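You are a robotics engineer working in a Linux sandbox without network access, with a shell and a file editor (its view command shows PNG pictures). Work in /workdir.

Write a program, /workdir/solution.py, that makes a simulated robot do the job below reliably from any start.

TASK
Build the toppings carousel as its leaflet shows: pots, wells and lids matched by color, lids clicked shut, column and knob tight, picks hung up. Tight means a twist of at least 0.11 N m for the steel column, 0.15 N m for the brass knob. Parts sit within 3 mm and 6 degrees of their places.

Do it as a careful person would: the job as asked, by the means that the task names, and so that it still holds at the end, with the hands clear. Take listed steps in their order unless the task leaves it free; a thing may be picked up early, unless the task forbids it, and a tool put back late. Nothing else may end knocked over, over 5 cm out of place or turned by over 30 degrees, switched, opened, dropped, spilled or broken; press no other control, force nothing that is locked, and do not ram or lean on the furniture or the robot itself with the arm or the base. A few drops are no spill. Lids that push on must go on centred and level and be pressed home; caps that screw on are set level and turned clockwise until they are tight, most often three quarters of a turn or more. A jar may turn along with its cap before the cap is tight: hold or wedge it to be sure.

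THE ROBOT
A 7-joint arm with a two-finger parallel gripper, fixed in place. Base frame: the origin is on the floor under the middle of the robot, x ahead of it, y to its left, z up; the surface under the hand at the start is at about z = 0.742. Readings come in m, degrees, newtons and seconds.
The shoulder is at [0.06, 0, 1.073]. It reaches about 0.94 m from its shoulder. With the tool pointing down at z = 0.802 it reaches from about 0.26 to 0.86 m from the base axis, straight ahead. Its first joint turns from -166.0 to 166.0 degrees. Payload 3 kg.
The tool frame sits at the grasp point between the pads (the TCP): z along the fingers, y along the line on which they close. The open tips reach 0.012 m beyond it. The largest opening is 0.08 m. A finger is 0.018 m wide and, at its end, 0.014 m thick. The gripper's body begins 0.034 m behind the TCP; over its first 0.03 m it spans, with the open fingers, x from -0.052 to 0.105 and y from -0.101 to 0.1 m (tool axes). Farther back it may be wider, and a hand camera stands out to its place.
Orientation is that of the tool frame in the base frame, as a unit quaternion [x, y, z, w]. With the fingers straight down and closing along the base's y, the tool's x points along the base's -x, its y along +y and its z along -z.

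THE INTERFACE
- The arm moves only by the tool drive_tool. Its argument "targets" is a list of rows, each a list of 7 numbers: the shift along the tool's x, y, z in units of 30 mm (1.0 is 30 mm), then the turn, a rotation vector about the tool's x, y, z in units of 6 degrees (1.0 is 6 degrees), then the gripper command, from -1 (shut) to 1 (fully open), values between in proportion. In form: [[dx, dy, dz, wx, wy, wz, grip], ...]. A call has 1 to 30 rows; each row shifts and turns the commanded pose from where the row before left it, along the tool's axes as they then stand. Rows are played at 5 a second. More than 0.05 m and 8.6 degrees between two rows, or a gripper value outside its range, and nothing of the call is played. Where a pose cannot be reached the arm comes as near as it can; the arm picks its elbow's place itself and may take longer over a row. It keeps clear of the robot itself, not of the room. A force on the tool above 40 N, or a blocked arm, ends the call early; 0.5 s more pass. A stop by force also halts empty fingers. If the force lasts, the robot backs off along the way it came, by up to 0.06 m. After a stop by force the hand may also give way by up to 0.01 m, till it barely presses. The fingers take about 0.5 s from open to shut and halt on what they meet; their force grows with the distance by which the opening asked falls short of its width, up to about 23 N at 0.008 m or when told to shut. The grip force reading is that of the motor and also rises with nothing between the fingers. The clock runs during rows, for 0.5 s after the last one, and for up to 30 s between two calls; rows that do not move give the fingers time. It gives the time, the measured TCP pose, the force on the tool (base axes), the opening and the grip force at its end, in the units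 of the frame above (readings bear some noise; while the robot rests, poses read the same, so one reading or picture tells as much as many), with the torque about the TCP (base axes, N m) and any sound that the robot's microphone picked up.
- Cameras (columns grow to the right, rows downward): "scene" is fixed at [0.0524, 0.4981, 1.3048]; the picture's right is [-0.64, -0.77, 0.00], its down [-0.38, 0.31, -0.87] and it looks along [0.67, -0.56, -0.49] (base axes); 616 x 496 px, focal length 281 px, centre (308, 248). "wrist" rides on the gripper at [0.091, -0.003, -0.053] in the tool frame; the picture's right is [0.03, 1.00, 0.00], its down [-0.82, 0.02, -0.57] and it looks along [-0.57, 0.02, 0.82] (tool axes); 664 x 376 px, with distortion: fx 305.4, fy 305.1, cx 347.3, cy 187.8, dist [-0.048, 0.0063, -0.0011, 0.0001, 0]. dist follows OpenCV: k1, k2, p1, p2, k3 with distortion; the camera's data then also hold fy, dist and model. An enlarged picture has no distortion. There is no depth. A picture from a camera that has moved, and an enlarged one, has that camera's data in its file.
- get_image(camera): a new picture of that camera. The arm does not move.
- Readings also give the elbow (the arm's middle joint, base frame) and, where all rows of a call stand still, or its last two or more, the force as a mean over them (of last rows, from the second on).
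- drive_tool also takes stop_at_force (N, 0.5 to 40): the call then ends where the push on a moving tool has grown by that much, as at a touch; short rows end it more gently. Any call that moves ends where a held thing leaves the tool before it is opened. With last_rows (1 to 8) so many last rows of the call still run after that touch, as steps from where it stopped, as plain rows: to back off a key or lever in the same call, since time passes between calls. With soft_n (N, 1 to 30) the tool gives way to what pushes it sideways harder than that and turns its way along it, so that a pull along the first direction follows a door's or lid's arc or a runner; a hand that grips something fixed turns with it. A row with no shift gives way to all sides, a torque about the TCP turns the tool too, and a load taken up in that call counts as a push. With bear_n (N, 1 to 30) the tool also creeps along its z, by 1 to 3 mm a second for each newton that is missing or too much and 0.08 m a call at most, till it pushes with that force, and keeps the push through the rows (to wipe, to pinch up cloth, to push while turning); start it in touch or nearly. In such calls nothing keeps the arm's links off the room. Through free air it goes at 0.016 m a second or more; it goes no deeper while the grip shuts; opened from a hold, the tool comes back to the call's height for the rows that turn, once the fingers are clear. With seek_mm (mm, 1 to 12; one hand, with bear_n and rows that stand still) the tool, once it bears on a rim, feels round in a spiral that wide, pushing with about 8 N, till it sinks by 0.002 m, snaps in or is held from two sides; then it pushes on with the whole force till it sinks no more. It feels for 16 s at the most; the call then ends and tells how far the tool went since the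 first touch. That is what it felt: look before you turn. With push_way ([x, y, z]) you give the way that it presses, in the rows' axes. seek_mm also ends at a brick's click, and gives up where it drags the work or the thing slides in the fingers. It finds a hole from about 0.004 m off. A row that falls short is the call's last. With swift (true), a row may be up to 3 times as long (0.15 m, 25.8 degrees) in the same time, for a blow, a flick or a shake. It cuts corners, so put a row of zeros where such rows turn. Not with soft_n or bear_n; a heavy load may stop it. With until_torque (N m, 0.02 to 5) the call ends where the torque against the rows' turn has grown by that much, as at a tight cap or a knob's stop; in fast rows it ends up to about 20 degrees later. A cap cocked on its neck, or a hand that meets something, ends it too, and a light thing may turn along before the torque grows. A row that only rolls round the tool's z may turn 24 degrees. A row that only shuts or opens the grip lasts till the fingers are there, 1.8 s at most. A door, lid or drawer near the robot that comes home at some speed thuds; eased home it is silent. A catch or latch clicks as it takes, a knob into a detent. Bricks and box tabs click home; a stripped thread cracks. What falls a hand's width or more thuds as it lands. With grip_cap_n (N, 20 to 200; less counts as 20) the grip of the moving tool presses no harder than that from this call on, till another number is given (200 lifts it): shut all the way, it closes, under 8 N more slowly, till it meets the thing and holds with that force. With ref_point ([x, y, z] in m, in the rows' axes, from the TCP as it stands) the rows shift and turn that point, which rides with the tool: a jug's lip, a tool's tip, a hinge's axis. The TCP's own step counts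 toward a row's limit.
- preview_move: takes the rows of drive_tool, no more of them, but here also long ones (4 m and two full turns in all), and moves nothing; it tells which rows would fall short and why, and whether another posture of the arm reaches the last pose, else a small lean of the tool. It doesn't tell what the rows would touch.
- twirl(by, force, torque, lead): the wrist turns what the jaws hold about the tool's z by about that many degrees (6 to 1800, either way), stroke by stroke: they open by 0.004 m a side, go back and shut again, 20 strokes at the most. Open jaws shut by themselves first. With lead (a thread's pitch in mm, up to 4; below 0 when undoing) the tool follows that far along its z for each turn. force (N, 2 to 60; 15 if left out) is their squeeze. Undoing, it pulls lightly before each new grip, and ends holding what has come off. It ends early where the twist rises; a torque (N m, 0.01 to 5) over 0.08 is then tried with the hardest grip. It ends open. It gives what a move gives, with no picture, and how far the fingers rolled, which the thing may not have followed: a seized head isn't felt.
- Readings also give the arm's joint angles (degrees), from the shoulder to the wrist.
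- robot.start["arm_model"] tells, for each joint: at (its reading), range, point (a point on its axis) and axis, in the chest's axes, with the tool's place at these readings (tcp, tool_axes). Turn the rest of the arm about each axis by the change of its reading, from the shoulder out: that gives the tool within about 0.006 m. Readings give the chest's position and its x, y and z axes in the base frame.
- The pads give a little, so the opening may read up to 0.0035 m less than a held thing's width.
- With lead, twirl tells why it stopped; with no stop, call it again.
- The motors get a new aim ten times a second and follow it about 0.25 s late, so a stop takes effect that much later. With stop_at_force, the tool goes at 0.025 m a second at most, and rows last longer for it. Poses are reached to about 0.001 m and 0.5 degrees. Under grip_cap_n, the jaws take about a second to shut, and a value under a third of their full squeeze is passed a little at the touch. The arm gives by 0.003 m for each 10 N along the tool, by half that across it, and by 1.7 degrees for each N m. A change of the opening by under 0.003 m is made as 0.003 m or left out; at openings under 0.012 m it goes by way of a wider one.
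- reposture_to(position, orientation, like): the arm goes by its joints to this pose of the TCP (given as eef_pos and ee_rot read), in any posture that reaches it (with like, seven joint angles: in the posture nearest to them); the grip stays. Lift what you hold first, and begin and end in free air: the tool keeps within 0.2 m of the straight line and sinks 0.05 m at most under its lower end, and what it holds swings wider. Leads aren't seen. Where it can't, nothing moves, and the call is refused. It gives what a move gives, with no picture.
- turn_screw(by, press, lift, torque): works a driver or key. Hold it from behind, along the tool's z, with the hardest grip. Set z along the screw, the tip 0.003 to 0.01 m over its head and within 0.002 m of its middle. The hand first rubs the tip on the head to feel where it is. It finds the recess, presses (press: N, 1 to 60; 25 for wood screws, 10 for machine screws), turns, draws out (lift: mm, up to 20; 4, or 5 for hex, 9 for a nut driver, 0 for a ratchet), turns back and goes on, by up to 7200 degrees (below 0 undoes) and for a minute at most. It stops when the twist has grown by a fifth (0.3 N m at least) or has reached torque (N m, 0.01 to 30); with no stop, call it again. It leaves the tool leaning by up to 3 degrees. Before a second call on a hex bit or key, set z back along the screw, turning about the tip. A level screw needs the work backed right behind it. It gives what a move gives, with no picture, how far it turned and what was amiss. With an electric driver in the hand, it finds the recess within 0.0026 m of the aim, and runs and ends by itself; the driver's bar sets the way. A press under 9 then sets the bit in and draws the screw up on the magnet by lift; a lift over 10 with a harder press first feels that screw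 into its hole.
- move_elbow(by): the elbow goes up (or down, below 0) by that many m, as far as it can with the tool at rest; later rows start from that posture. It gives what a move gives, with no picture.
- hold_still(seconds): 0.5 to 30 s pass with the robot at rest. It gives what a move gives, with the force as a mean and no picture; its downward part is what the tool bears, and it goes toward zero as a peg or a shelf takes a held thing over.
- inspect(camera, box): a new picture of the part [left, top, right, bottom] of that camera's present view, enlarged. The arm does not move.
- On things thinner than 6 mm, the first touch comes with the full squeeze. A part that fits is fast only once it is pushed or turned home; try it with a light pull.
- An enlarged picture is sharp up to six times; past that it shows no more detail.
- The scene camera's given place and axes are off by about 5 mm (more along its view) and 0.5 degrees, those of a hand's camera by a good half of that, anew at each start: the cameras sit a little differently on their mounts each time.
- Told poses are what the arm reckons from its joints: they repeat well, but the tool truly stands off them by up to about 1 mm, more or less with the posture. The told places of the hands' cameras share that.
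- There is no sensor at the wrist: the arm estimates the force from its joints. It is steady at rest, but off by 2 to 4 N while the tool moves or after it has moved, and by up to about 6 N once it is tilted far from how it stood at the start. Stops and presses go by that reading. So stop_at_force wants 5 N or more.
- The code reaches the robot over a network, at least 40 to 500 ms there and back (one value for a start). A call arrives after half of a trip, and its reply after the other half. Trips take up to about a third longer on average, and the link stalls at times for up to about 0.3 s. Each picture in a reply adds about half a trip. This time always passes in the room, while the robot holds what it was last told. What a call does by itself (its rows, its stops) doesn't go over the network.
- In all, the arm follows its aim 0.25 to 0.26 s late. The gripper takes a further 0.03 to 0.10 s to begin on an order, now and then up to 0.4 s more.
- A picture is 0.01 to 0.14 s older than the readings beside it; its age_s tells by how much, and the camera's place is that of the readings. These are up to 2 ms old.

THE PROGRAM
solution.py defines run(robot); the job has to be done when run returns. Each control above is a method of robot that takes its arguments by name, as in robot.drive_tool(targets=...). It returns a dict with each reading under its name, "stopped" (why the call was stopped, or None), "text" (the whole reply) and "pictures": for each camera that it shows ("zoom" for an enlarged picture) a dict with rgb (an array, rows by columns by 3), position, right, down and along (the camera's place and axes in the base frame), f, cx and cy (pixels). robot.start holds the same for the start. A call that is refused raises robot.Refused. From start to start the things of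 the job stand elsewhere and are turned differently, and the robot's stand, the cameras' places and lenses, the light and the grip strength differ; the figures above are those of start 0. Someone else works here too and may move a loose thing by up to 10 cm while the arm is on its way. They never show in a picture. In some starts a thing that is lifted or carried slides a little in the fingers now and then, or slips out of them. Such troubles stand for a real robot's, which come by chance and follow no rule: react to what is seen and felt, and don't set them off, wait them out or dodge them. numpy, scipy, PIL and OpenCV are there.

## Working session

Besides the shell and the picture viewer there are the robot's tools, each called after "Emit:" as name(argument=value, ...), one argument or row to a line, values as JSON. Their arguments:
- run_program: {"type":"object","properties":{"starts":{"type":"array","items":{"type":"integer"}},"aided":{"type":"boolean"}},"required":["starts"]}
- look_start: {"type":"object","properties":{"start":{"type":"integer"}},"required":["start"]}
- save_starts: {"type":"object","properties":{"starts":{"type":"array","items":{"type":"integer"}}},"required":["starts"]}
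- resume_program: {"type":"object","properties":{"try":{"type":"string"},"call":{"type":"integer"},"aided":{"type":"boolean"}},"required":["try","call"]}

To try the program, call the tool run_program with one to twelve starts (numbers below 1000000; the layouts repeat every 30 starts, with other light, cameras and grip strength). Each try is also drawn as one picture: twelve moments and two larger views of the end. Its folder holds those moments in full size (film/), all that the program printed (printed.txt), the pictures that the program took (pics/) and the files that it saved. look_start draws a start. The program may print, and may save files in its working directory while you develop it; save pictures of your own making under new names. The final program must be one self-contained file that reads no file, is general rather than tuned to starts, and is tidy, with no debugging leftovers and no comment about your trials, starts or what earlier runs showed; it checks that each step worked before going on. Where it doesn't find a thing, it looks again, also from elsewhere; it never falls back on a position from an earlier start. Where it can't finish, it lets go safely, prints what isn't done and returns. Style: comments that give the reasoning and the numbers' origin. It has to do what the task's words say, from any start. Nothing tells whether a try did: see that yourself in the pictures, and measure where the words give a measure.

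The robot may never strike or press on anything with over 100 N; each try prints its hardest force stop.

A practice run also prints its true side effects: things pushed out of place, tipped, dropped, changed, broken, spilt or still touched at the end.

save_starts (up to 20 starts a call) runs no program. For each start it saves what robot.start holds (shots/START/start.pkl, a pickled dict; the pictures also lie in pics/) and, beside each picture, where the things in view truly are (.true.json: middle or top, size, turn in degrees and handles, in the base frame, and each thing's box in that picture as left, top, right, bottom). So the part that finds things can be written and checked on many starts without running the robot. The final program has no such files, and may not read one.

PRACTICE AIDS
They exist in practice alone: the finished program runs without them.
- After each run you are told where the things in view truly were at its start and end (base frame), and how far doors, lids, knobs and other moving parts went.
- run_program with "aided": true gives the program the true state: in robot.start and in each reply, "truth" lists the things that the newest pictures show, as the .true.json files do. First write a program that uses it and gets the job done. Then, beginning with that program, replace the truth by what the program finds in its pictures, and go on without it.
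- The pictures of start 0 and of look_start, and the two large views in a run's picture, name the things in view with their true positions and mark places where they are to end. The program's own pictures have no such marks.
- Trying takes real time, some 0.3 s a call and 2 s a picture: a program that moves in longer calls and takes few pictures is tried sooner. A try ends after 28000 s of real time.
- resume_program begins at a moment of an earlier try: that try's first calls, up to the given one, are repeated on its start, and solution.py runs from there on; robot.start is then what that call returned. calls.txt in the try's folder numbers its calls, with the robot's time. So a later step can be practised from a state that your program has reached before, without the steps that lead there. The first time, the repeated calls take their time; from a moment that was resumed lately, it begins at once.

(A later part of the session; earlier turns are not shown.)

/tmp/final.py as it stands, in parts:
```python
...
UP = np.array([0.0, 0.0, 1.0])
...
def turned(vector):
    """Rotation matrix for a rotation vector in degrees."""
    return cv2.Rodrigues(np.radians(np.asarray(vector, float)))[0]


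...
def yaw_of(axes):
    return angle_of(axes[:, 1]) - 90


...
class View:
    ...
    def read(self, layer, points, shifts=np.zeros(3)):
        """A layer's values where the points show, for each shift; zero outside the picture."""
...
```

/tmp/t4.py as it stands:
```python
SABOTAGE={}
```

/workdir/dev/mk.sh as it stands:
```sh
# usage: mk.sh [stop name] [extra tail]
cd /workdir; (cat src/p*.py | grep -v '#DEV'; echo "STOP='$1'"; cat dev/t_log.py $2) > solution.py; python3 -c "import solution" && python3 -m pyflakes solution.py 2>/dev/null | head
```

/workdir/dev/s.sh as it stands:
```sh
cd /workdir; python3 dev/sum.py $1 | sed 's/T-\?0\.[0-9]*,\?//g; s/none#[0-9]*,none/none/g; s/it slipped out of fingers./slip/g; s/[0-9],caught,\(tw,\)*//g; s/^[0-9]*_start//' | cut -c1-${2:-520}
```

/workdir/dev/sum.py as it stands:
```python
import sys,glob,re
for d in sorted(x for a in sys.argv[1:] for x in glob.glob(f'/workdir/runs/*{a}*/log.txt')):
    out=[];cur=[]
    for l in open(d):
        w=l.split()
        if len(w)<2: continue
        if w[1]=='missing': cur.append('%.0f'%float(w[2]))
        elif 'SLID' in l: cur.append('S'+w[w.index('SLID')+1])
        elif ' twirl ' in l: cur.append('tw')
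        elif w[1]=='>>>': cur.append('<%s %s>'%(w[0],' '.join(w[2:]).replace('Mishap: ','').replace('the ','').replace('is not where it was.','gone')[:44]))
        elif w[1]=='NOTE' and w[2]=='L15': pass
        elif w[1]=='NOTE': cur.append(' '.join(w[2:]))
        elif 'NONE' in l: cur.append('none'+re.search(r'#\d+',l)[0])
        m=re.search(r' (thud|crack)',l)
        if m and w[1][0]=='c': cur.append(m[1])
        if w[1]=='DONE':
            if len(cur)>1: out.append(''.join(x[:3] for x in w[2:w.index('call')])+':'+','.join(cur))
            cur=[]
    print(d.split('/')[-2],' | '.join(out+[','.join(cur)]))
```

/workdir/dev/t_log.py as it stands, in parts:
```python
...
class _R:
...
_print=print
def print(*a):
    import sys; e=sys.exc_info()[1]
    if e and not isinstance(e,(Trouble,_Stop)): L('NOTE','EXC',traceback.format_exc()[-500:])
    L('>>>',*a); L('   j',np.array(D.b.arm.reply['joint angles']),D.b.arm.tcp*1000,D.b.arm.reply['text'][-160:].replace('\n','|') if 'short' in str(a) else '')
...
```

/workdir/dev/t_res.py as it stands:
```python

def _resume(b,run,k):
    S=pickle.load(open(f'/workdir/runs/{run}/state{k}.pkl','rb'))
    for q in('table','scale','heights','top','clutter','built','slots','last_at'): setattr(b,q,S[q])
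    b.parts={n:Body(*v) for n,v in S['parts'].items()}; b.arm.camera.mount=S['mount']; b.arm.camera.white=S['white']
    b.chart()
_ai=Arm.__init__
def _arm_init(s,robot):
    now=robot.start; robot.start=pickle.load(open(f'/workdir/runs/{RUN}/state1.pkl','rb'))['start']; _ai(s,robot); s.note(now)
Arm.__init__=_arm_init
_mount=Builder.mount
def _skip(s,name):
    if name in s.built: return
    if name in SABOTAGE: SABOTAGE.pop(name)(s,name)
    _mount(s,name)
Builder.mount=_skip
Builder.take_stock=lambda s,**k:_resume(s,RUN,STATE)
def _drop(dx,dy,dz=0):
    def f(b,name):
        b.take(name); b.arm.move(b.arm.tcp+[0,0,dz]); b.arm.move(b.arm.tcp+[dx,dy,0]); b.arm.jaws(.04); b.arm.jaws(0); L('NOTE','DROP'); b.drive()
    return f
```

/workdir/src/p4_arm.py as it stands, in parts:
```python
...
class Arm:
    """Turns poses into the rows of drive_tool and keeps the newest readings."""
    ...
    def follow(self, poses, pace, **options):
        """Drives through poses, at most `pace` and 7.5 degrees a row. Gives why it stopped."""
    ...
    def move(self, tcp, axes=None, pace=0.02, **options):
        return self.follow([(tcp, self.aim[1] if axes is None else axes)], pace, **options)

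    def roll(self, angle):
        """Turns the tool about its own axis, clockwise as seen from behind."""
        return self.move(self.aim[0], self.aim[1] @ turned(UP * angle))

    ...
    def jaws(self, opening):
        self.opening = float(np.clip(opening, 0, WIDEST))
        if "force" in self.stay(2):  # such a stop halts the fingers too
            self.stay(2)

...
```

Emit:
run_program(
  starts=[200,201,202,203,204,205,206,207,208,209,225,226],
)

```text
start 200: the program ran to its end; ended at 1272 s after 718 calls; force stops 0; side effects: none; picture: runs/038_start200/film.png
truly, at the start (base frame, m): carousel base middle [0.533, 0.16, 0.779], turned -9.0 degrees; brass ring middle [0.575, -0.098, 0.752], turned -68.0 degrees; bamboo turntable middle [0.754, 0.295, 0.761], turned -56.0 degrees; pick hanger middle [0.525, -0.023, 0.754], turned -39.0 degrees; red topping pot middle [0.582, 0.41, 0.77], turned 104.0 degrees; blue topping pot middle [0.581, 0.273, 0.77], turned 75.0 degrees; green topping pot middle [0.39, 0.454, 0.77], turned 95.0 degrees; yellow topping pot middle [0.475, 0.252, 0.77], turned 42.0 degrees; purple topping pot middle [0.509, 0.363, 0.77], turned 77.0 degrees; fruit pick middle [0.776, -0.055, 0.791], turned 133.0 degrees; fruit pick middle [0.764, -0.095, 0.791], turned -114.0 degrees; fruit pick middle [0.751, -0.135, 0.791], turned -73.0 degrees; steel column middle [0.75, 0.091, 0.798], turned 120.0 degrees; brass knob middle [0.63, 0.054, 0.757], turned 87.0 degrees; red pot lid middle [0.618, -0.047, 0.752], turned 105.0 degrees; blue pot lid middle [0.587, -0.245, 0.752], turned 43.0 degrees
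truly, at the end (base frame, m): bamboo turntable middle [0.533, 0.159, 0.787], turned -78.0 degrees; pick hanger middle [0.533, 0.16, 0.888], turned 8.0 degrees; red topping pot middle [0.48, 0.149, 0.801], turned 44.0 degrees; blue topping pot middle [0.527, 0.106, 0.801], turned 118.0 degrees; green topping pot middle [0.584, 0.137, 0.801], turned 146.0 degrees; yellow topping pot middle [0.57, 0.202, 0.801], turned 88.0 degrees; purple topping pot middle [0.505, 0.207, 0.801], turned -143.0 degrees; fruit pick middle [0.537, 0.141, 0.88], turned 79.0 degrees; fruit pick middle [0.55, 0.172, 0.88], turned -87.0 degrees; fruit pick middle [0.516, 0.167, 0.88], turned 72.0 degrees; steel column middle [0.533, 0.161, 0.854], turned -16.0 degrees; brass knob middle [0.533, 0.161, 0.907], turned -177.0 degrees; red pot lid middle [0.48, 0.149, 0.823], turned 143.0 degrees; blue pot lid middle [0.527, 0.106, 0.823], turned 99.0 degrees; green pot lid middle [0.584, 0.137, 0.823], turned 121.0 degrees; yellow pot lid middle [0.57, 0.202, 0.823], turned -40.0 degrees
1272 >>> The carousel is built.

start 201: the program ran to its end; ended at 1529 s after 734 calls; force stops 0; side effects: none; picture: runs/038_start201/film.png
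truly, at the start (base frame, m): carousel base middle [0.604, 0.23, 0.782], turned -148.0 degrees; brass ring middle [0.651, 0.061, 0.752], turned 30.0 degrees; bamboo turntable middle [0.809, 0.487, 0.762], turned 173.0 degrees; pick hanger middle [0.637, -0.152, 0.754], turned 97.0 degrees; red topping pot middle [0.659, 0.509, 0.771], turned 2.0 degrees; blue topping pot middle [0.674, 0.42, 0.771], turned 82.0 degrees; green topping pot middle [0.477, 0.548, 0.771], turned -72.0 degrees; yellow topping pot middle [0.516, 0.621, 0.771], turned 102.0 degrees; purple topping pot middle [0.434, 0.421, 0.771], turned 111.0 degrees; fruit pick middle [0.726, -0.02, 0.795], turned 37.0 degrees; fruit pick middle [0.74, -0.064, 0.795], turned 9.0 degrees; fruit pick middle [0.754, -0.109, 0.795], turned 113.0 degrees; steel column middle [0.782, 0.255, 0.803], turned 113.0 degrees; brass knob middle [0.7, 0.247, 0.758], turned 1.0 degrees; red pot lid middle [0.466, 0.131, 0.752], turned 16.0 degrees; blue pot lid middle [0.549, 0.109, 0.752], turned 82.0 degrees
truly, at the end (base frame, m): bamboo turntable middle [0.603, 0.229, 0.791], turned 121.0 degrees; pick hanger middle [0.604, 0.228, 0.904], turned 139.0 degrees; red topping pot middle [0.657, 0.261, 0.806], turned 113.0 degrees; blue topping pot middle [0.59, 0.289, 0.806], turned -90.0 degrees; green topping pot middle [0.543, 0.234, 0.806], turned -83.0 degrees; yellow topping pot middle [0.581, 0.173, 0.806], turned 125.0 degrees; purple topping pot middle [0.649, 0.188, 0.806], turned 175.0 degrees; fruit pick middle [0.619, 0.245, 0.894], turned 33.0 degrees; fruit pick middle [0.581, 0.232, 0.894], turned -57.0 degrees; fruit pick middle [0.612, 0.206, 0.894], turned -95.0 degrees; steel column middle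 [0.604, 0.228, 0.865], turned -164.0 degrees; brass knob middle [0.604, 0.228, 0.924], turned 93.0 degrees; red pot lid middle [0.657, 0.261, 0.831], turned 155.0 degrees; blue pot lid middle [0.59, 0.289, 0.831], turned 12.0 degrees; green pot lid middle [0.543, 0.234, 0.831], turned -102.0 degrees; yellow pot lid middle [0.581, 0.173, 0.831], turned 116.0 degrees
1528 >>> The carousel is built.

start 202: the program ran to its end; ended at 1486 s after 722 calls; force stops 0; side effects: none; picture: runs/038_start202/film.png
truly, at the start (base frame, m): carousel base middle [0.376, -0.328, 0.775], turned 46.0 degrees; brass ring middle [0.255, -0.626, 0.746], turned -77.0 degrees; bamboo turntable middle [0.66, -0.404, 0.756], turned -64.0 degrees; pick hanger middle [0.351, -0.562, 0.748], turned -117.0 degrees; red topping pot middle [0.516, -0.098, 0.765], turned -60.0 degrees; blue topping pot middle [0.476, -0.214, 0.765], turned 44.0 degrees; green topping pot middle [0.598, -0.26, 0.765], turned -38.0 degrees; yellow topping pot middle [0.497, -0.292, 0.765], turned -48.0 degrees; purple topping pot middle [0.404, -0.16, 0.765], turned 47.0 degrees; fruit pick middle [0.404, -0.66, 0.788], turned -69.0 degrees; fruit pick middle [0.363, -0.676, 0.788], turned -63.0 degrees; fruit pick middle [0.322, -0.691, 0.788], turned -158.0 degrees; steel column middle [0.552, -0.581, 0.794], turned 43.0 degrees; brass knob middle [0.442, -0.48, 0.752], turned 163.0 degrees; red pot lid middle [0.46, -0.567, 0.746], turned -21.0 degrees; blue pot lid middle [0.24, -0.264, 0.746], turned 83.0 degrees
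truly, at the end (base frame, m): bamboo turntable middle [0.376, -0.33, 0.783], turned -90.0 degrees; pick hanger middle [0.376, -0.329, 0.89], turned -97.0 degrees; red topping pot middle [0.317, -0.329, 0.798], turned -77.0 degrees; blue topping pot middle [0.357, -0.383, 0.798], turned 49.0 degrees; green topping pot middle [0.422, -0.363, 0.798], turned -35.0 degrees; yellow topping pot middle [0.422, -0.295, 0.798], turned 59.0 degrees; purple topping pot middle [0.357, -0.273, 0.798], turned 25.0 degrees; fruit pick middle [0.389, -0.31, 0.881], turned 167.0 degrees; fruit pick middle [0.354, -0.326, 0.881], turned 95.0 degrees; fruit pick middle [0.385, -0.35, 0.881], turned -10.0 degrees; steel column middle [0.376, -0.329, 0.854], turned -94.0 degrees; brass knob middle [0.376, -0.329, 0.91], turned -82.0 degrees; red pot lid middle [0.317, -0.329, 0.821], turned 22.0 degrees; blue pot lid middle [0.357, -0.383, 0.821], turned 174.0 degrees; green pot lid middle [0.422, -0.363, 0.821], turned 87.0 degrees; yellow pot lid middle [0.422, -0.295, 0.821], turned 118.0 degrees
1486 >>> The carousel is built.

start 203: the program ran to its end; ended at 1434 s after 804 calls; force stops 0; side effects: none; picture: runs/038_start203/film.png
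truly, at the start (base frame, m): carousel base middle [0.6, 0.191, 0.775], turned -99.0 degrees; brass ring middle [0.752, 0.061, 0.745], turned 27.0 degrees; bamboo turntable middle [0.79, 0.471, 0.755], turned -53.0 degrees; pick hanger middle [0.455, 0.12, 0.747], turned -161.0 degrees; red topping pot middle [0.651, 0.466, 0.764], turned 6.0 degrees; blue topping pot middle [0.616, 0.309, 0.764], turned -90.0 degrees; green topping pot middle [0.517, 0.366, 0.764], turned 167.0 degrees; yellow topping pot middle [0.385, 0.521, 0.764], turned 7.0 degrees; purple topping pot middle [0.489, 0.479, 0.764], turned 32.0 degrees; fruit pick middle [0.773, -0.017, 0.788], turned 114.0 degrees; fruit pick middle [0.765, -0.062, 0.788], turned -63.0 degrees; fruit pick middle [0.757, -0.107, 0.788], turned 57.0 degrees; steel column middle [0.748, 0.157, 0.795], turned 124.0 degrees; brass knob middle [0.772, 0.224, 0.751], turned -51.0 degrees; red pot lid middle [0.585, -0.139, 0.746], turned -113.0 degrees; blue pot lid middle [0.842, 0.149, 0.746], turned 45.0 degrees
truly, at the end (base frame, m): bamboo turntable middle [0.6, 0.19, 0.783], turned -94.0 degrees; pick hanger middle [0.6, 0.191, 0.894], turned -163.0 degrees; red topping pot middle [0.54, 0.195, 0.799], turned 19.0 degrees; blue topping pot middle [0.577, 0.135, 0.799], turned -27.0 degrees; green topping pot middle [0.646, 0.152, 0.799], turned -116.0 degrees; yellow topping pot middle [0.651, 0.223, 0.799], turned 35.0 degrees; purple topping pot middle [0.585, 0.249, 0.799], turned 141.0 degrees; fruit pick middle [0.593, 0.214, 0.884], turned 78.0 degrees; fruit pick middle [0.585, 0.174, 0.884], turned 75.0 degrees; fruit pick middle [0.621, 0.187, 0.884], turned -5.0 degrees; steel column middle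 [0.6, 0.191, 0.856], turned 168.0 degrees; brass knob middle [0.6, 0.191, 0.914], turned -114.0 degrees; red pot lid middle [0.54, 0.195, 0.822], turned -71.0 degrees; blue pot lid middle [0.577, 0.135, 0.822], turned 44.0 degrees; green pot lid middle [0.646, 0.152, 0.822], turned -35.0 degrees; yellow pot lid middle [0.651, 0.223, 0.822], turned 55.0 degrees
1434 >>> The carousel is built.

start 204: the program ran to its end; ended at 1474 s after 764 calls; force stops 0; side effects: none; picture: runs/038_start204/film.png
truly, at the start (base frame, m): carousel base middle [0.593, 0.196, 0.774], turned -39.0 degrees; brass ring middle [0.363, 0.028, 0.743], turned 125.0 degrees; bamboo turntable middle [0.747, 0.429, 0.754], turned -161.0 degrees; pick hanger middle [0.443, 0.104, 0.745], turned -100.0 degrees; red topping pot middle [0.438, 0.226, 0.763], turned 42.0 degrees; blue topping pot middle [0.501, 0.456, 0.763], turned 113.0 degrees; green topping pot middle [0.581, 0.3, 0.763], turned -154.0 degrees; yellow topping pot middle [0.351, 0.271, 0.763], turned -100.0 degrees; purple topping pot middle [0.484, 0.364, 0.763], turned -162.0 degrees; fruit pick middle [0.79, -0.086, 0.788], turned -16.0 degrees; fruit pick middle [0.778, -0.132, 0.788], turned 154.0 degrees; fruit pick middle [0.766, -0.178, 0.788], turned 67.0 degrees; steel column middle [0.765, 0.047, 0.796], turned 117.0 degrees; brass knob middle [0.739, 0.2, 0.75], turned -38.0 degrees; red pot lid middle [0.527, -0.046, 0.744], turned -166.0 degrees; blue pot lid middle [0.444, -0.112, 0.744], turned -171.0 degrees
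truly, at the end (base frame, m): bamboo turntable middle [0.592, 0.197, 0.784], turned 169.0 degrees; pick hanger middle [0.593, 0.197, 0.901], turned -133.0 degrees; red topping pot middle [0.604, 0.26, 0.8], turned -24.0 degrees; blue topping pot middle [0.536, 0.227, 0.8], turned 109.0 degrees; green topping pot middle [0.546, 0.154, 0.8], turned 15.0 degrees; yellow topping pot middle [0.619, 0.139, 0.8], turned -41.0 degrees; purple topping pot middle [0.656, 0.205, 0.8], turned -67.0 degrees; fruit pick middle [0.575, 0.213, 0.891], turned -76.0 degrees; fruit pick middle [0.588, 0.172, 0.891], turned -46.0 degrees; fruit pick middle [0.615, 0.203, 0.891], turned 63.0 degrees; steel column middle [0.593, 0.197, 0.861], turned 178.0 degrees; brass knob middle [0.593, 0.197, 0.922], turned 108.0 degrees; red pot lid middle [0.604, 0.26, 0.825], turned -107.0 degrees; blue pot lid middle [0.536, 0.227, 0.825], turned 75.0 degrees; green pot lid middle [0.546, 0.154, 0.825], turned 129.0 degrees; yellow pot lid middle [0.619, 0.139, 0.825], turned -67.0 degrees
1474 >>> The carousel is built.

start 205: the program ran to its end; ended at 1435 s after 780 calls; force stops 0; side effects: none; picture: runs/038_start205/film.png
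truly, at the start (base frame, m): carousel base middle [0.65, 0.213, 0.778], turned 179.0 degrees; brass ring middle [0.755, -0.073, 0.747], turned 131.0 degrees; bamboo turntable middle [0.752, 0.548, 0.757], turned -79.0 degrees; pick hanger middle [0.577, 0.017, 0.749], turned -105.0 degrees; red topping pot middle [0.501, 0.446, 0.767], turned -101.0 degrees; blue topping pot middle [0.399, 0.335, 0.767], turned 100.0 degrees; green topping pot middle [0.548, 0.619, 0.767], turned 103.0 degrees; yellow topping pot middle [0.361, 0.444, 0.767], turned 179.0 degrees; purple topping pot middle [0.591, 0.433, 0.767], turned 94.0 degrees; fruit pick middle [0.739, 0.022, 0.791], turned -132.0 degrees; steel column middle [0.776, 0.233, 0.799], turned 79.0 degrees; brass knob middle [0.819, 0.258, 0.753], turned 146.0 degrees; red pot lid middle [0.552, 0.268, 0.748], turned 68.0 degrees; blue pot lid middle [0.901, -0.009, 0.748], turned -78.0 degrees; green pot lid middle [0.547, 0.136, 0.748], turned 61.0 degrees; yellow pot lid middle [0.423, 0.155, 0.748], turned 86.0 degrees
truly, at the end (base frame, m): bamboo turntable middle [0.649, 0.212, 0.787], turned -140.0 degrees; pick hanger middle [0.65, 0.213, 0.901], turned -113.0 degrees; red topping pot middle [0.61, 0.26, 0.802], turned 178.0 degrees; blue topping pot middle [0.591, 0.19, 0.802], turned 80.0 degrees; green topping pot middle [0.653, 0.151, 0.802], turned 147.0 degrees; yellow topping pot middle [0.711, 0.197, 0.802], turned -106.0 degrees; purple topping pot middle [0.684, 0.265, 0.802], turned 138.0 degrees; fruit pick middle [0.654, 0.189, 0.891], turned 118.0 degrees; fruit pick middle [0.629, 0.222, 0.891], turned -49.0 degrees; fruit pick middle [0.669, 0.226, 0.891], turned -98.0 degrees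; steel column middle [0.65, 0.213, 0.862], turned 77.0 degrees; brass knob middle [0.65, 0.213, 0.922], turned -116.0 degrees; red pot lid middle [0.61, 0.26, 0.827], turned 55.0 degrees; blue pot lid middle [0.591, 0.19, 0.827], turned -64.0 degrees; green pot lid middle [0.653, 0.151, 0.827], turned 101.0 degrees; yellow pot lid middle [0.711, 0.197, 0.827], turned -177.0 degrees
1435 >>> The carousel is built.

start 206: the program ran to its end; ended at 1329 s after 749 calls; force stops 0; side effects: none; picture: runs/038_start206/film.png
truly, at the start (base frame, m): carousel base middle [0.716, 0.108, 0.772], turned 169.0 degrees; brass ring middle [0.497, 0.027, 0.742], turned -126.0 degrees; bamboo turntable middle [0.789, 0.331, 0.752], turned -51.0 degrees; pick hanger middle [0.513, 0.132, 0.744], turned 23.0 degrees; red topping pot middle [0.618, 0.292, 0.762], turned -73.0 degrees; blue topping pot middle [0.517, 0.224, 0.762], turned 56.0 degrees; green topping pot middle [0.568, 0.326, 0.762], turned 168.0 degrees; yellow topping pot middle [0.428, 0.192, 0.762], turned 169.0 degrees; purple topping pot middle [0.618, 0.439, 0.762], turned 64.0 degrees; fruit pick middle [0.809, -0.146, 0.786], turned 91.0 degrees; fruit pick middle [0.79, -0.188, 0.786], turned -174.0 degrees; steel column middle [0.811, 0.11, 0.793], turned 78.0 degrees; brass knob middle [0.857, 0.158, 0.748], turned 13.0 degrees; red pot lid middle [0.445, -0.142, 0.743], turned 156.0 degrees; blue pot lid middle [0.699, -0.019, 0.743], turned -26.0 degrees; green pot lid middle [0.575, -0.091, 0.743], turned 54.0 degrees
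truly, at the end (base frame, m): bamboo turntable middle [0.722, 0.109, 0.781], turned -92.0 degrees; pick hanger middle [0.722, 0.11, 0.894], turned 5.0 degrees; red topping pot middle [0.661, 0.112, 0.797], turned -174.0 degrees; blue topping pot middle [0.7, 0.052, 0.797], turned 77.0 degrees; green topping pot middle [0.77, 0.072, 0.797], turned -113.0 degrees; yellow topping pot middle [0.772, 0.144, 0.797], turned -130.0 degrees; purple topping pot middle [0.704, 0.168, 0.797], turned 155.0 degrees; fruit pick middle [0.74, 0.122, 0.884], turned 121.0 degrees; fruit pick middle [0.701, 0.12, 0.884], turned 142.0 degrees; fruit pick middle [0.724, 0.088, 0.884], turned 166.0 degrees; steel column middle [0.722, 0.11, 0.855], turned -138.0 degrees; brass knob middle [0.722, 0.11, 0.914], turned 17.0 degrees; red pot lid middle [0.661, 0.112, 0.821], turned -177.0 degrees; blue pot lid middle [0.7, 0.052, 0.821], turned 69.0 degrees; green pot lid middle [0.77, 0.072, 0.821], turned 104.0 degrees; yellow pot lid middle [0.772, 0.144, 0.821], turned 37.0 degrees
1329 >>> The carousel is built.

start 207: the program ran to its end; ended at 1645 s after 783 calls; force stops 0; side effects: none; picture: runs/038_start207/film.png
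truly, at the start (base frame, m): carousel base middle [0.662, 0.289, 0.774], turned 5.0 degrees; brass ring middle [0.535, 0.342, 0.746], turned 137.0 degrees; bamboo turntable middle [0.785, 0.475, 0.756], turned -105.0 degrees; pick hanger middle [0.645, 0.163, 0.748], turned 103.0 degrees; red topping pot middle [0.508, 0.526, 0.764], turned 25.0 degrees; blue topping pot middle [0.495, 0.405, 0.764], turned 158.0 degrees; green topping pot middle [0.563, 0.675, 0.764], turned 65.0 degrees; yellow topping pot middle [0.619, 0.564, 0.764], turned 176.0 degrees; purple topping pot middle [0.614, 0.42, 0.764], turned 48.0 degrees; fruit pick middle [0.758, 0.014, 0.786], turned -24.0 degrees; fruit pick middle [0.754, -0.028, 0.786], turned -69.0 degrees; fruit pick middle [0.751, -0.07, 0.786], turned -43.0 degrees; steel column middle [0.869, 0.281, 0.793], turned 54.0 degrees; brass knob middle [0.828, 0.267, 0.752], turned 138.0 degrees; red pot lid middle [0.485, -0.031, 0.747], turned -94.0 degrees; blue pot lid middle [0.619, 0.003, 0.747], turned 33.0 degrees
truly, at the end (base frame, m): bamboo turntable middle [0.661, 0.287, 0.782], turned -134.0 degrees; pick hanger middle [0.663, 0.288, 0.885], turned 79.0 degrees; red topping pot middle [0.621, 0.327, 0.796], turned -19.0 degrees; blue topping pot middle [0.613, 0.261, 0.796], turned -162.0 degrees; green topping pot middle [0.672, 0.233, 0.796], turned 142.0 degrees; yellow topping pot middle [0.719, 0.28, 0.796], turned -93.0 degrees; purple topping pot middle [0.687, 0.339, 0.796], turned 46.0 degrees; fruit pick middle [0.684, 0.285, 0.876], turned 110.0 degrees; fruit pick middle [0.657, 0.308, 0.876], turned -89.0 degrees; fruit pick middle [0.649, 0.272, 0.876], turned -76.0 degrees; steel column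 middle [0.662, 0.288, 0.85], turned 16.0 degrees; brass knob middle [0.662, 0.288, 0.904], turned 15.0 degrees; red pot lid middle [0.621, 0.327, 0.818], turned 144.0 degrees; blue pot lid middle [0.613, 0.261, 0.818], turned 60.0 degrees; green pot lid middle [0.672, 0.233, 0.818], turned -1.0 degrees; yellow pot lid middle [0.719, 0.28, 0.818], turned 161.0 degrees
1645 >>> The carousel is built.

start 208: the program ran to its end; ended at 1439 s after 807 calls; force stops 0; side effects: none; picture: runs/038_start208/film.png
truly, at the start (base frame, m): carousel base middle [0.611, 0.283, 0.769], turned -91.0 degrees; brass ring middle [0.443, 0.3, 0.738], turned 15.0 degrees; bamboo turntable middle [0.744, 0.554, 0.749], turned -97.0 degrees; pick hanger middle [0.44, 0.177, 0.74], turned -91.0 degrees; red topping pot middle [0.394, 0.553, 0.758], turned 149.0 degrees; blue topping pot middle [0.566, 0.385, 0.758], turned 110.0 degrees; green topping pot middle [0.471, 0.547, 0.758], turned 129.0 degrees; yellow topping pot middle [0.453, 0.401, 0.758], turned -28.0 degrees; purple topping pot middle [0.554, 0.465, 0.758], turned -54.0 degrees; fruit pick middle [0.766, 0.154, 0.783], turned 66.0 degrees; fruit pick middle [0.798, 0.119, 0.783], turned -108.0 degrees; fruit pick middle [0.83, 0.083, 0.783], turned -71.0 degrees; steel column middle [0.723, 0.243, 0.79], turned 106.0 degrees; brass knob middle [0.698, 0.337, 0.744], turned -179.0 degrees; red pot lid middle [0.369, 0.046, 0.738], turned -13.0 degrees; blue pot lid middle [0.669, 0.017, 0.738], turned 20.0 degrees
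truly, at the end (base frame, m): bamboo turntable middle [0.609, 0.283, 0.778], turned -160.0 degrees; pick hanger middle [0.61, 0.284, 0.895], turned -122.0 degrees; red topping pot middle [0.588, 0.343, 0.794], turned 85.0 degrees; blue topping pot middle [0.547, 0.281, 0.794], turned 157.0 degrees; green topping pot middle [0.592, 0.223, 0.794], turned 161.0 degrees; yellow topping pot middle [0.662, 0.248, 0.794], turned 58.0 degrees; purple topping pot middle [0.66, 0.322, 0.794], turned 10.0 degrees; fruit pick middle [0.63, 0.295, 0.885], turned 86.0 degrees; fruit pick middle [0.59, 0.297, 0.885], turned -148.0 degrees; fruit pick middle [0.61, 0.26, 0.885], turned 26.0 degrees; steel column middle [0.61, 0.283, 0.855], turned 104.0 degrees; brass knob middle [0.61, 0.283, 0.916], turned -142.0 degrees; red pot lid middle [0.588, 0.343, 0.819], turned 54.0 degrees; blue pot lid middle [0.547, 0.281, 0.819], turned -4.0 degrees; green pot lid middle [0.592, 0.223, 0.819], turned 60.0 degrees; yellow pot lid middle [0.662, 0.248, 0.819], turned -73.0 degrees
1439 >>> The carousel is built.

start 209: the program ran to its end; ended at 1262 s after 699 calls; force stops 0; side effects: none; picture: runs/038_start209/film.png
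truly, at the start (base frame, m): carousel base middle [0.517, 0.331, 0.776], turned 88.0 degrees; brass ring middle [0.459, -0.013, 0.746], turned 51.0 degrees; bamboo turntable middle [0.689, 0.607, 0.756], turned -81.0 degrees; pick hanger middle [0.68, 0.192, 0.748], turned -97.0 degrees; red topping pot middle [0.384, 0.38, 0.765], turned -150.0 degrees; blue topping pot middle [0.442, 0.494, 0.765], turned -155.0 degrees; green topping pot middle [0.537, 0.548, 0.765], turned -180.0 degrees; yellow topping pot middle [0.563, 0.489, 0.765], turned -131.0 degrees; purple topping pot middle [0.516, 0.628, 0.765], turned 85.0 degrees; fruit pick middle [0.725, 0.062, 0.789], turned 131.0 degrees; fruit pick middle [0.748, 0.022, 0.789], turned -134.0 degrees; fruit pick middle [0.772, -0.018, 0.789], turned -142.0 degrees; steel column middle [0.757, 0.288, 0.797], turned 130.0 degrees; brass knob middle [0.708, 0.335, 0.752], turned -24.0 degrees; red pot lid middle [0.47, 0.064, 0.746], turned 108.0 degrees; blue pot lid middle [0.439, 0.25, 0.746], turned 28.0 degrees
truly, at the end (base frame, m): carousel base middle [0.517, 0.331, 0.776], turned 87.0 degrees; bamboo turntable middle [0.517, 0.33, 0.785], turned -75.0 degrees; pick hanger middle [0.517, 0.33, 0.897], turned -78.0 degrees; red topping pot middle [0.457, 0.314, 0.8], turned -149.0 degrees; blue topping pot middle [0.514, 0.269, 0.8], turned -103.0 degrees; green topping pot middle [0.574, 0.308, 0.8], turned 12.0 degrees; yellow topping pot middle [0.556, 0.379, 0.8], turned -24.0 degrees; purple topping pot middle [0.483, 0.382, 0.8], turned -94.0 degrees; fruit pick middle [0.533, 0.313, 0.888], turned -172.0 degrees; fruit pick middle [0.524, 0.351, 0.888], turned -161.0 degrees; fruit pick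 middle [0.495, 0.326, 0.888], turned -163.0 degrees; steel column middle [0.517, 0.331, 0.859], turned -134.0 degrees; brass knob middle [0.517, 0.331, 0.918], turned 71.0 degrees; red pot lid middle [0.457, 0.314, 0.824], turned 102.0 degrees; blue pot lid middle [0.514, 0.269, 0.824], turned 102.0 degrees; green pot lid middle [0.574, 0.308, 0.824], turned -120.0 degrees
1262 >>> The carousel is built.

start 225: the program ran to its end; ended at 1288 s after 722 calls; force stops 0; side effects: none; picture: runs/038_start225/film.png
truly, at the start (base frame, m): carousel base middle [0.564, 0.206, 0.769], turned -74.0 degrees; brass ring middle [0.604, -0.099, 0.741], turned 159.0 degrees; bamboo turntable middle [0.737, 0.538, 0.751], turned 4.0 degrees; pick hanger middle [0.564, 0.051, 0.743], turned -163.0 degrees; red topping pot middle [0.579, 0.409, 0.759], turned -138.0 degrees; blue topping pot middle [0.545, 0.486, 0.759], turned 6.0 degrees; green topping pot middle [0.428, 0.408, 0.759], turned 148.0 degrees; yellow topping pot middle [0.403, 0.328, 0.759], turned 171.0 degrees; purple topping pot middle [0.522, 0.36, 0.759], turned -57.0 degrees; fruit pick middle [0.679, -0.053, 0.782], turned 31.0 degrees; fruit pick middle [0.688, -0.095, 0.782], turned 104.0 degrees; fruit pick middle [0.697, -0.137, 0.782], turned 65.0 degrees; steel column middle [0.708, 0.063, 0.788], turned 59.0 degrees; brass knob middle [0.67, 0.247, 0.747], turned 6.0 degrees; red pot lid middle [0.75, 0.128, 0.742], turned 161.0 degrees; blue pot lid middle [0.466, -0.09, 0.742], turned 3.0 degrees
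truly, at the end (base frame, m): carousel base middle [0.557, 0.204, 0.769], turned -84.0 degrees; bamboo turntable middle [0.558, 0.204, 0.777], turned 4.0 degrees; pick hanger middle [0.558, 0.204, 0.882], turned -142.0 degrees; red topping pot middle [0.562, 0.146, 0.792], turned -148.0 degrees; blue topping pot middle [0.613, 0.191, 0.792], turned 157.0 degrees; green topping pot middle [0.587, 0.253, 0.792], turned -179.0 degrees; yellow topping pot middle [0.52, 0.248, 0.792], turned -55.0 degrees; purple topping pot middle [0.504, 0.182, 0.792], turned -1.0 degrees; fruit pick middle [0.544, 0.222, 0.873], turned 174.0 degrees; fruit pick middle [0.549, 0.184, 0.873], turned 72.0 degrees; fruit pick middle [0.578, 0.207, 0.873], turned 132.0 degrees; steel column middle [0.557, 0.204, 0.846], turned 53.0 degrees; brass knob middle [0.557, 0.204, 0.901], turned -110.0 degrees; red pot lid middle [0.562, 0.146, 0.814], turned 165.0 degrees; blue pot lid middle [0.613, 0.191, 0.814], turned 90.0 degrees; green pot lid middle [0.587, 0.253, 0.814], turned 88.0 degrees
1287 >>> The carousel is built.

start 226: the program ran to its end; ended at 1386 s after 759 calls; force stops 0; side effects: none; picture: runs/038_start226/film.png
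truly, at the start (base frame, m): carousel base middle [0.597, -0.314, 0.774], turned -110.0 degrees; brass ring middle [0.513, -0.369, 0.746], turned 60.0 degrees; bamboo turntable middle [0.896, -0.207, 0.756], turned 136.0 degrees; pick hanger middle [0.41, -0.459, 0.748], turned -109.0 degrees; red topping pot middle [0.777, -0.097, 0.764], turned -88.0 degrees; blue topping pot middle [0.717, -0.109, 0.764], turned -156.0 degrees; green topping pot middle [0.554, -0.057, 0.764], turned -99.0 degrees; yellow topping pot middle [0.758, 0.045, 0.764], turned -180.0 degrees; purple topping pot middle [0.63, -0.155, 0.764], turned 55.0 degrees; fruit pick middle [0.564, -0.562, 0.786], turned -166.0 degrees; steel column middle [0.683, -0.364, 0.792], turned 89.0 degrees; brass knob middle [0.753, -0.349, 0.752], turned 110.0 degrees; red pot lid middle [0.462, -0.648, 0.747], turned -142.0 degrees; blue pot lid middle [0.415, -0.208, 0.747], turned -84.0 degrees; green pot lid middle [0.355, -0.312, 0.747], turned 49.0 degrees; yellow pot lid middle [0.493, -0.195, 0.747], turned -175.0 degrees
truly, at the end (base frame, m): bamboo turntable middle [0.597, -0.313, 0.782], turned 115.0 degrees; pick hanger middle [0.597, -0.314, 0.883], turned -93.0 degrees; red topping pot middle [0.648, -0.29, 0.796], turned -175.0 degrees; blue topping pot middle [0.59, -0.259, 0.796], turned -140.0 degrees; green topping pot middle [0.543, -0.303, 0.796], turned -60.0 degrees; yellow topping pot middle [0.57, -0.361, 0.796], turned -170.0 degrees; purple topping pot middle [0.634, -0.354, 0.796], turned -122.0 degrees; fruit pick middle [0.609, -0.296, 0.875], turned 62.0 degrees; fruit pick middle [0.576, -0.313, 0.875], turned 52.0 degrees; fruit pick middle [0.607, -0.333,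 0.875], turned -39.0 degrees; steel column middle [0.597, -0.314, 0.849], turned 147.0 degrees; brass knob middle [0.597, -0.314, 0.902], turned -103.0 degrees; red pot lid middle [0.648, -0.29, 0.817], turned -57.0 degrees; blue pot lid middle [0.59, -0.259, 0.817], turned 177.0 degrees; green pot lid middle [0.543, -0.303, 0.817], turned 73.0 degrees; yellow pot lid middle [0.57, -0.361, 0.817], turned -115.0 degrees
1386 >>> The carousel is built.
```

```bash
cd /workdir && bash dev/s.sh 038_ 260
```

```text
200 tur:none#10,<135 yellow pot gone>,0 | col:none#27,<223 base gone>,put-column0, | grelid:L30,-1 | kno: | none#189,<1272 The carousel is built.>
201 tur:put-knob0,L-40,34,1 | col: | blupot:S9.2,S16.1,-1 | yelpot:S1.0,-0 | blulid:S4.2,-0 | purlid:S15.8,S14.2,1 | kno:L-12,put-knob0, | <1528 The carousel is built.>
202 rin:<126 slip>,10 | col: | blupot:none#47,<499 blue pot gone>,-1 | blulid:L12,0 | purlid:S3.9,0 | kno: | <1486 The carousel is built.>
203 tur:put-pot0,put-lid0,L30,1 | col: | blupot:<476 slip>,L20,put-pot6,-0 | blulid:none#104,<769 blue lid gone>,1 | kno: | <1434 The carousel is built.>
204 rin:L12,10 | tur:put-pot0,put-knob0,L12,3,S3.5 | col: | redlid:<669 slip>,0 | kno: | <1474 The carousel is built.>
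205 tur:put-lid0,put-lid0,put-column0,L12,put-knob0,L-40,0 | col: | purlid:L22,0 | kno: | <1435 The carousel is built.>
206 tur:put-column0,put-lid0,L12,put-knob0,L12,S2.9,0 | col: | kno: | <1329 The carousel is built.>
207 tur:put-hanger0,L22,put-knob0,L30,S0.8,-0 | col:<298 column moved.>,L22,put-column0, | kno: | <1645 The carousel is built.>
208 tur:put-column0,put-pot0,put-lid0,put-knob0,L-40,-0 | col: | yelpot:S1.1,-1 | kno:11, | none#185,<1439 The carousel is built.>
209 tur:put-lid0,L30,S0.7,-0 | col: | purlid:L22,-1 | kno: | <1262 The carousel is built.>
225 tur:L30,-0 | col: | kno:L12,put-knob0, | <1287 The carousel is built.>
226 tur:put-column0,L30,2 | col: | kno: | <1386 The carousel is built.>
```

View /workdir/runs/038_start207/film.png

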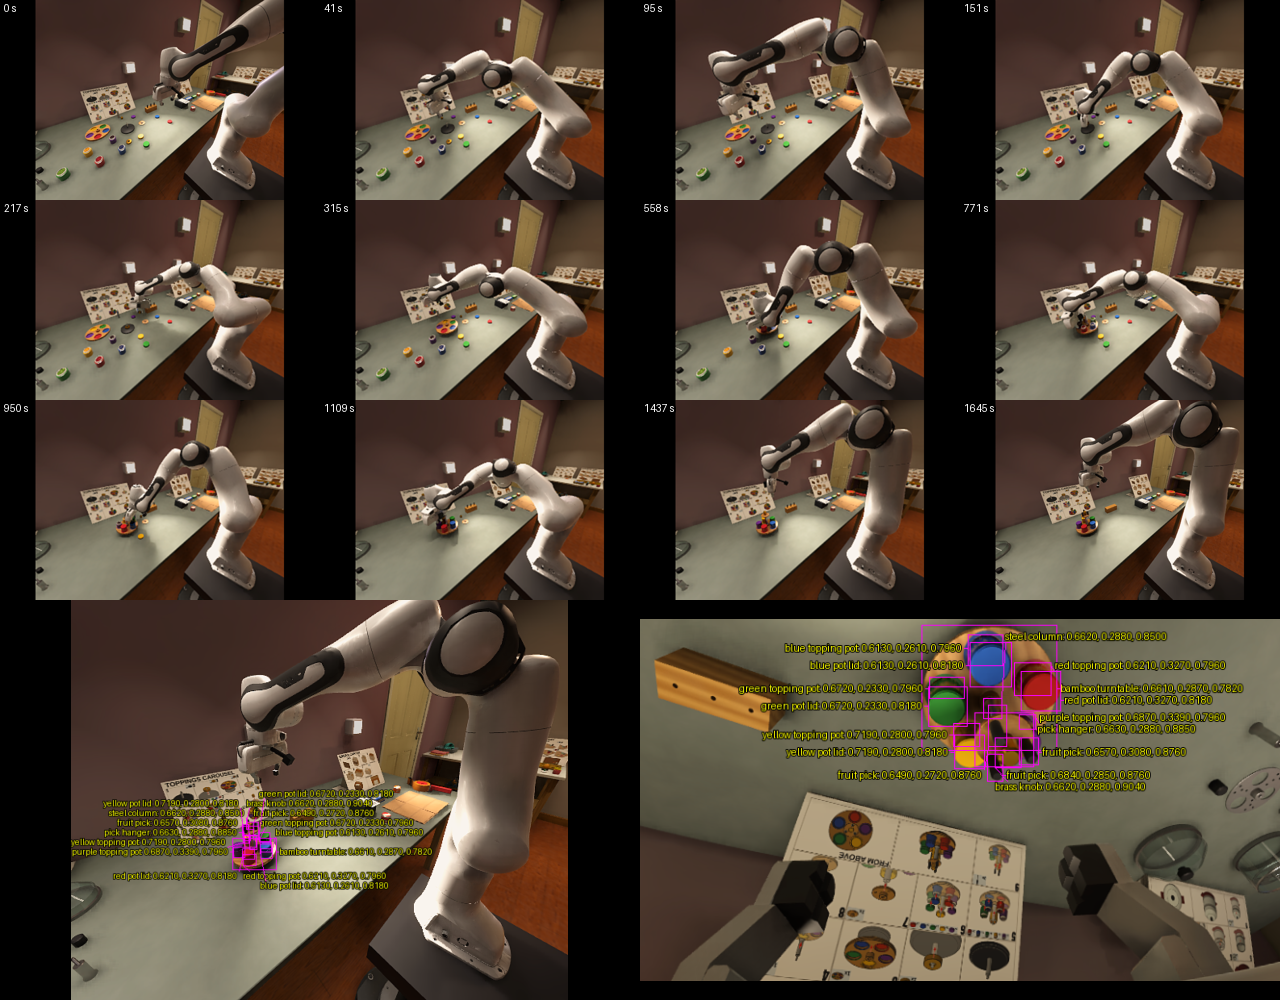

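```bash
cd /workdir && for f in runs/038_*/log.txt; do echo -n "${f:14:3} "; grep -o "NOTE T[-0-9.]*\|DONE column\|DONE knob\| snap\|twirl\|crack\|thud" $f | sed 's/NOTE T//;s/DONE/|/;s/twirl/w/;s/ snap/s/;s/^0//' | tr '\n' ' '; echo; done
cat > dev/lint.py <<'E'
import ast,sys,builtins,collections,symtable,re
src=open(sys.argv[1]).read(); t=ast.parse(src)
loads=collections.Counter(n.id for n in ast.walk(t) if isinstance(n,ast.Name) and isinstance(n.ctx,ast.Load))
attrs=collections.Counter(n.attr for n in ast.walk(t) if isinstance(n,ast.Attribute) and isinstance(n.ctx,ast.Load))
top=symtable.symtable(src,'s','exec'); G={s.get_name() for s in top.get_symbols() if s.is_assigned() or s.is_imported() or s.is_namespace()}
print('unused globals',[g for g in G if not loads[g]])
def walk(s):
    for y in s.get_symbols():
        if y.is_global() and y.get_name() not in G and not hasattr(builtins,y.get_name()): print('undefined',s.get_name(),y.get_name())
    for c in s.get_children(): walk(c)
walk(top)
for f in ast.walk(t):
    if isinstance(f,ast.FunctionDef):
        if not loads[f.name] and not attrs[f.name] and f.name not in('run','__init__'): print('unused def',f.name)
        l={n.id for n in ast.walk(f) if isinstance(n,ast.Name) and isinstance(n.ctx,ast.Load)}
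        for v in {n.id for n in ast.walk(f) if isinstance(n,ast.Name)}|{a.arg for a in f.args.args}:
            if v not in l and v not in('_','self'): print('unused local',f.name,v)
print('unread attrs',{n.attr for n in ast.walk(t) if isinstance(n,ast.Attribute) and not attrs[n.attr]})
print('long',[i+1 for i,l in enumerate(src.split('\n')) if len(l)>100 or l!=l.rstrip()])
E
python3 dev/lint.py /tmp/final.py
```

```text
200 w .01 -0.03 -0.03 w .19 .13 .14 | column s s s s s w w .39 .48 .39 | knob 
201 w -0.03 -0.02 -0.02 w .57 .37 .24 | column s s s s s w -0.01 .00 .01 w .22 .22 .49 | knob 
202 w -0.01 .02 -0.03 w .21 .31 .19 | column s s s s s w w .02 .00 -0.01 w .37 .41 .29 | knob 
203 w -0.03 -0.02 -0.01 w .12 .11 .28 .15 .07 .29 | column s s s s s w w .18 .19 .19 | knob 
204 w w .18 .11 .35 .24 | column s s s s s w w -0.01 .01 -0.03 w .53 .61 .30 | knob 
205 w -0.05 .00 -0.02 w .29 .11 .12 .27 .19 | column s s s s s w w .32 .27 .16 .24 | knob 
206 w -0.02 -0.02 .03 w .17 .32 .48 | column s s s s s w w -0.02 .02 -0.03 w .53 .53 .14 .11 .22 | knob 
207 w .00 -0.15 -0.03 w .14 .23 .07 .22 | column s s s s s w w .07 .05 .00 -0.07 w .25 .07 .28 .23 | knob 
208 w -0.03 -0.10 -0.05 w .47 .52 .10 .56 | column s s s s s w w -0.02 .00 .07 w .14 .37 .10 .23 .29 | knob 
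209 w -0.01 -0.01 -0.03 w .24 .18 .03 .24 | column s s s s s w w .31 .18 .55 | knob 
225 w w .16 .20 .00 .24 | column s s s s s w -0.02 .02 .06 w .32 .13 .11 .17 .33 .15 .23 | knob 
226 w -0.34 -0.07 .09 w .22 .44 .07 .11 -0.11 .10 -0.09 .16 | column s s s s s w w w .15 .07 .18 .21 .16 -0.01 .02 .14 -0.01 .15 w .15 .03 .15 .10 .11 .22 | knob 
unused globals ['PALM', 'run']
unread attrs {'seen'}
long []
```

```bash
cd /workdir && grep -h "twirl\|NOTE T" runs/038_start226/log.txt | cut -c1-190 | sed 's/  */ /g' | grep twirl; echo; grep -h twirl runs/03[28]_*/log.txt | sed 's/.*\] //' | sed 's/[-0-9.]\+/N/g' | sort | uniq -c; grep -n "DONE turntable\|DONE hanger" runs/038_start226/log.txt; grep -n twirl runs/038_start226/calls.txt
```

```text
 324 c152 twirl [ 597.4 -314.6 870.9] w26.4 F [0.7 0.3 0.7] 1060.0
 364 c164 twirl [ 597.4 -314.9 871.3] w27.0 F [1.7 2. 0.3] the twist at the wrist rose to the torque asked for 213.0
1036 c583 twirl [ 596.7 -314.3 908.5] w33.5 F [0.4 1.6 1.1] 1080.0
1102 c586 twirl [ 597. -314.8 906.2] w33.8 F [ 0.2 1.9 -0.2] 1080.0
1129 c589 twirl [ 597.6 -314.9 906.1] w33.3 F [-0.4 1.1 0.7] the twist at the wrist rose to the torque asked for 150.0
1180 c622 twirl [ 597.2 -314.8 906.7] w32.6 F [1.1 1.1 0.2] the twist at the wrist rose to the torque asked for 1.0

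     62   N
     48 the twist at the wrist rose to the torque asked for  N
57: 209 DONE turntable call 116 j [-45  14  14 120  -4  46   1]
315: 913 DONE hanger call 540 j [ -47   19   16   96   -6   65 -113]
152:152 324.2 s twirl
164:164 364.5 s twirl
583:583 1036.8 s twirl
586:586 1102.0 s twirl
589:589 1129.9 s twirl
622:622 1180.7 s twirl
```

```bash
cd /workdir && sed -n 636,644p runs/038_start226/calls.txt; grep -A2 "NOTE T" runs/038_start226/log.txt | tail -3 | cut -c1-100; cat > /tmp/t5.py <<'E'

RUN='038_start226'; STATE=1
E
cat > /tmp/t6.py <<'E'
def run(robot):
    a=Arm(_R(robot)); a.opening=a.width
    def yaws():
        T=robot.get_image(camera='wrist')['truth']; return [[t['yaw'] for t in T if t['name']==n] for n in('brass knob','steel column','carousel base')]
    def go(tag,step,n):
        o=[]
        for i in range(n): a.roll(step); o.append('%.2f'%a.reply['torque'][2])
        _print(tag,' '.join(o),'hand %.0f'%yaw_of(a.axes),yaws(),'g%.0f'%a.reply['gripper_force'])
    go('open cw',2,5); go('open ccw',-2,5)
    a.jaws(0); go('shut cw',2,6); go('shut cw',2,6)
    for i in range(5): go('shut ccw',-2,6)
E
bash dev/mk.sh "" "/tmp/t5.py dev/t_res.py /tmp/t4.py /tmp/t6.py"
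```

```text
636 1197.3 s drive_tool
637 1198.4 s drive_tool
638 1199.6 s drive_tool
639 1200.9 s drive_tool
640 1202.0 s drive_tool
641 1203.2 s drive_tool
642 1206.2 s drive_tool
643 1206.3 s inspect
644 1207.1 s inspect
1203 NOTE T0.22
1206   sight turntable #142  sup 0.79 moved [ 0.1 -0.5] d366 
1206   sight knob #143  sup 0.98 moved [ 0.3 -0.8] d259 
```

Emit:
resume_program(
  try="038_start226",
  call=641,
  aided=true,
)

```text
start 226: the program ran to its end; ended at 1253 s after 62 calls; force stops 0; side effects: carousel knob is still touched; picture: runs/039_start226/film.png
truly, at the start (base frame, m): carousel base middle [0.597, -0.314, 0.774], turned -110.0 degrees; brass ring middle [0.513, -0.369, 0.746], turned 60.0 degrees; bamboo turntable middle [0.896, -0.207, 0.756], turned 136.0 degrees; pick hanger middle [0.41, -0.459, 0.748], turned -109.0 degrees; red topping pot middle [0.777, -0.097, 0.764], turned -88.0 degrees; blue topping pot middle [0.717, -0.109, 0.764], turned -156.0 degrees; green topping pot middle [0.554, -0.057, 0.764], turned -99.0 degrees; yellow topping pot middle [0.758, 0.045, 0.764], turned -180.0 degrees; purple topping pot middle [0.63, -0.155, 0.764], turned 55.0 degrees; fruit pick middle [0.564, -0.562, 0.786], turned -166.0 degrees; steel column middle [0.683, -0.364, 0.792], turned 89.0 degrees; brass knob middle [0.753, -0.349, 0.752], turned 110.0 degrees; red pot lid middle [0.462, -0.648, 0.747], turned -142.0 degrees; blue pot lid middle [0.415, -0.208, 0.747], turned -84.0 degrees; green pot lid middle [0.355, -0.312, 0.747], turned 49.0 degrees; yellow pot lid middle [0.493, -0.195, 0.747], turned -175.0 degrees
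truly, at the end (base frame, m): bamboo turntable middle [0.597, -0.313, 0.782], turned 115.0 degrees; pick hanger middle [0.597, -0.314, 0.883], turned -39.0 degrees; red topping pot middle [0.648, -0.29, 0.796], turned -175.0 degrees; blue topping pot middle [0.59, -0.259, 0.796], turned -140.0 degrees; green topping pot middle [0.543, -0.303, 0.796], turned -60.0 degrees; yellow topping pot middle [0.57, -0.361, 0.796], turned -170.0 degrees; purple topping pot middle [0.634, -0.354, 0.796], turned -122.0 degrees; fruit pick middle [0.593, -0.484, 0.786], turned 115.0 degrees; fruit pick middle [0.578, -0.523, 0.786], turned -79.0 degrees; fruit pick middle [0.564, -0.562, 0.786], turned -166.0 degrees; steel column middle [0.597, -0.314, 0.849], turned -159.0 degrees; brass knob middle [0.597, -0.314, 0.902], turned -49.0 degrees; red pot lid middle [0.648, -0.29, 0.817], turned -57.0 degrees; blue pot lid middle [0.59, -0.259, 0.817], turned 177.0 degrees; green pot lid middle [0.543, -0.303, 0.817], turned 73.0 degrees; yellow pot lid middle [0.57, -0.361, 0.817], turned -115.0 degrees
open cw 0.13 -0.09 -0.05 0.09 0.06 hand -62 [[-103.0], [147.0], [-111.0]] g0
open ccw -0.21 -0.01 -0.03 -0.03 -0.03 hand -52 [[-103.0], [147.0], [-111.0]] g0
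shut cw 0.15 0.00 0.16 0.15 0.09 0.00 hand -64 [[-103.0], [147.0], [-112.0]] g30
shut cw -0.01 0.07 -0.15 0.19 0.18 0.21 hand -76 [[-103.0], [147.0], [-112.0]] g30
shut ccw -0.10 -0.21 -0.16 -0.35 -0.24 -0.25 hand -65 [[-97.0], [153.0], [-112.0]] g30
shut ccw -0.22 0.02 -0.15 -0.14 0.05 -0.04 hand -53 [[-85.0], [165.0], [-111.0]] g30
shut ccw -0.06 -0.02 -0.09 0.14 -0.02 -0.22 hand -40 [[-73.0], [177.0], [-111.0]] g31
shut ccw -0.20 -0.13 -0.04 -0.32 -0.01 -0.29 hand -28 [[-61.0], [-171.0], [-111.0]] g30
shut ccw -0.04 0.02 -0.02 0.01 0.00 0.11 hand -16 [[-49.0], [-159.0], [-111.0]] g30
```

```bash
cd /workdir && cat > /tmp/t6.py <<'E'
def run(robot):
    a=Arm(_R(robot)); w=a.opening=a.width
    def yaws():
        T=robot.get_image(camera='wrist')['truth']; return [[t['yaw'] for t in T if t['name']==n] for n in('brass knob','steel column','carousel base')]
    home=a.aim
    for shut in (0,1):
        o=[]
        for q in (.1,.15,.2,.25,.3,.35,.4,.5,.6,.7,.8):
            a.jaws(w); a.move(*home); a.roll(4)
            if shut: a.jaws(0)
            y=yaw_of(a.axes); st=a.follow([(home[0],a.aim[1]@turned(UP*k)) for k in range(4,33,4)],.02,until_torque=q)
            o.append('%.2f:%s'%(q,'%.0f'%(y-yaw_of(a.axes)) if st else '-'))
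        _print('shut' if shut else 'open',' '.join(o),yaws())
    a.jaws(w)
E
bash dev/mk.sh "" "/tmp/t5.py dev/t_res.py /tmp/t4.py /tmp/t6.py"
```

```text
(no output)
```

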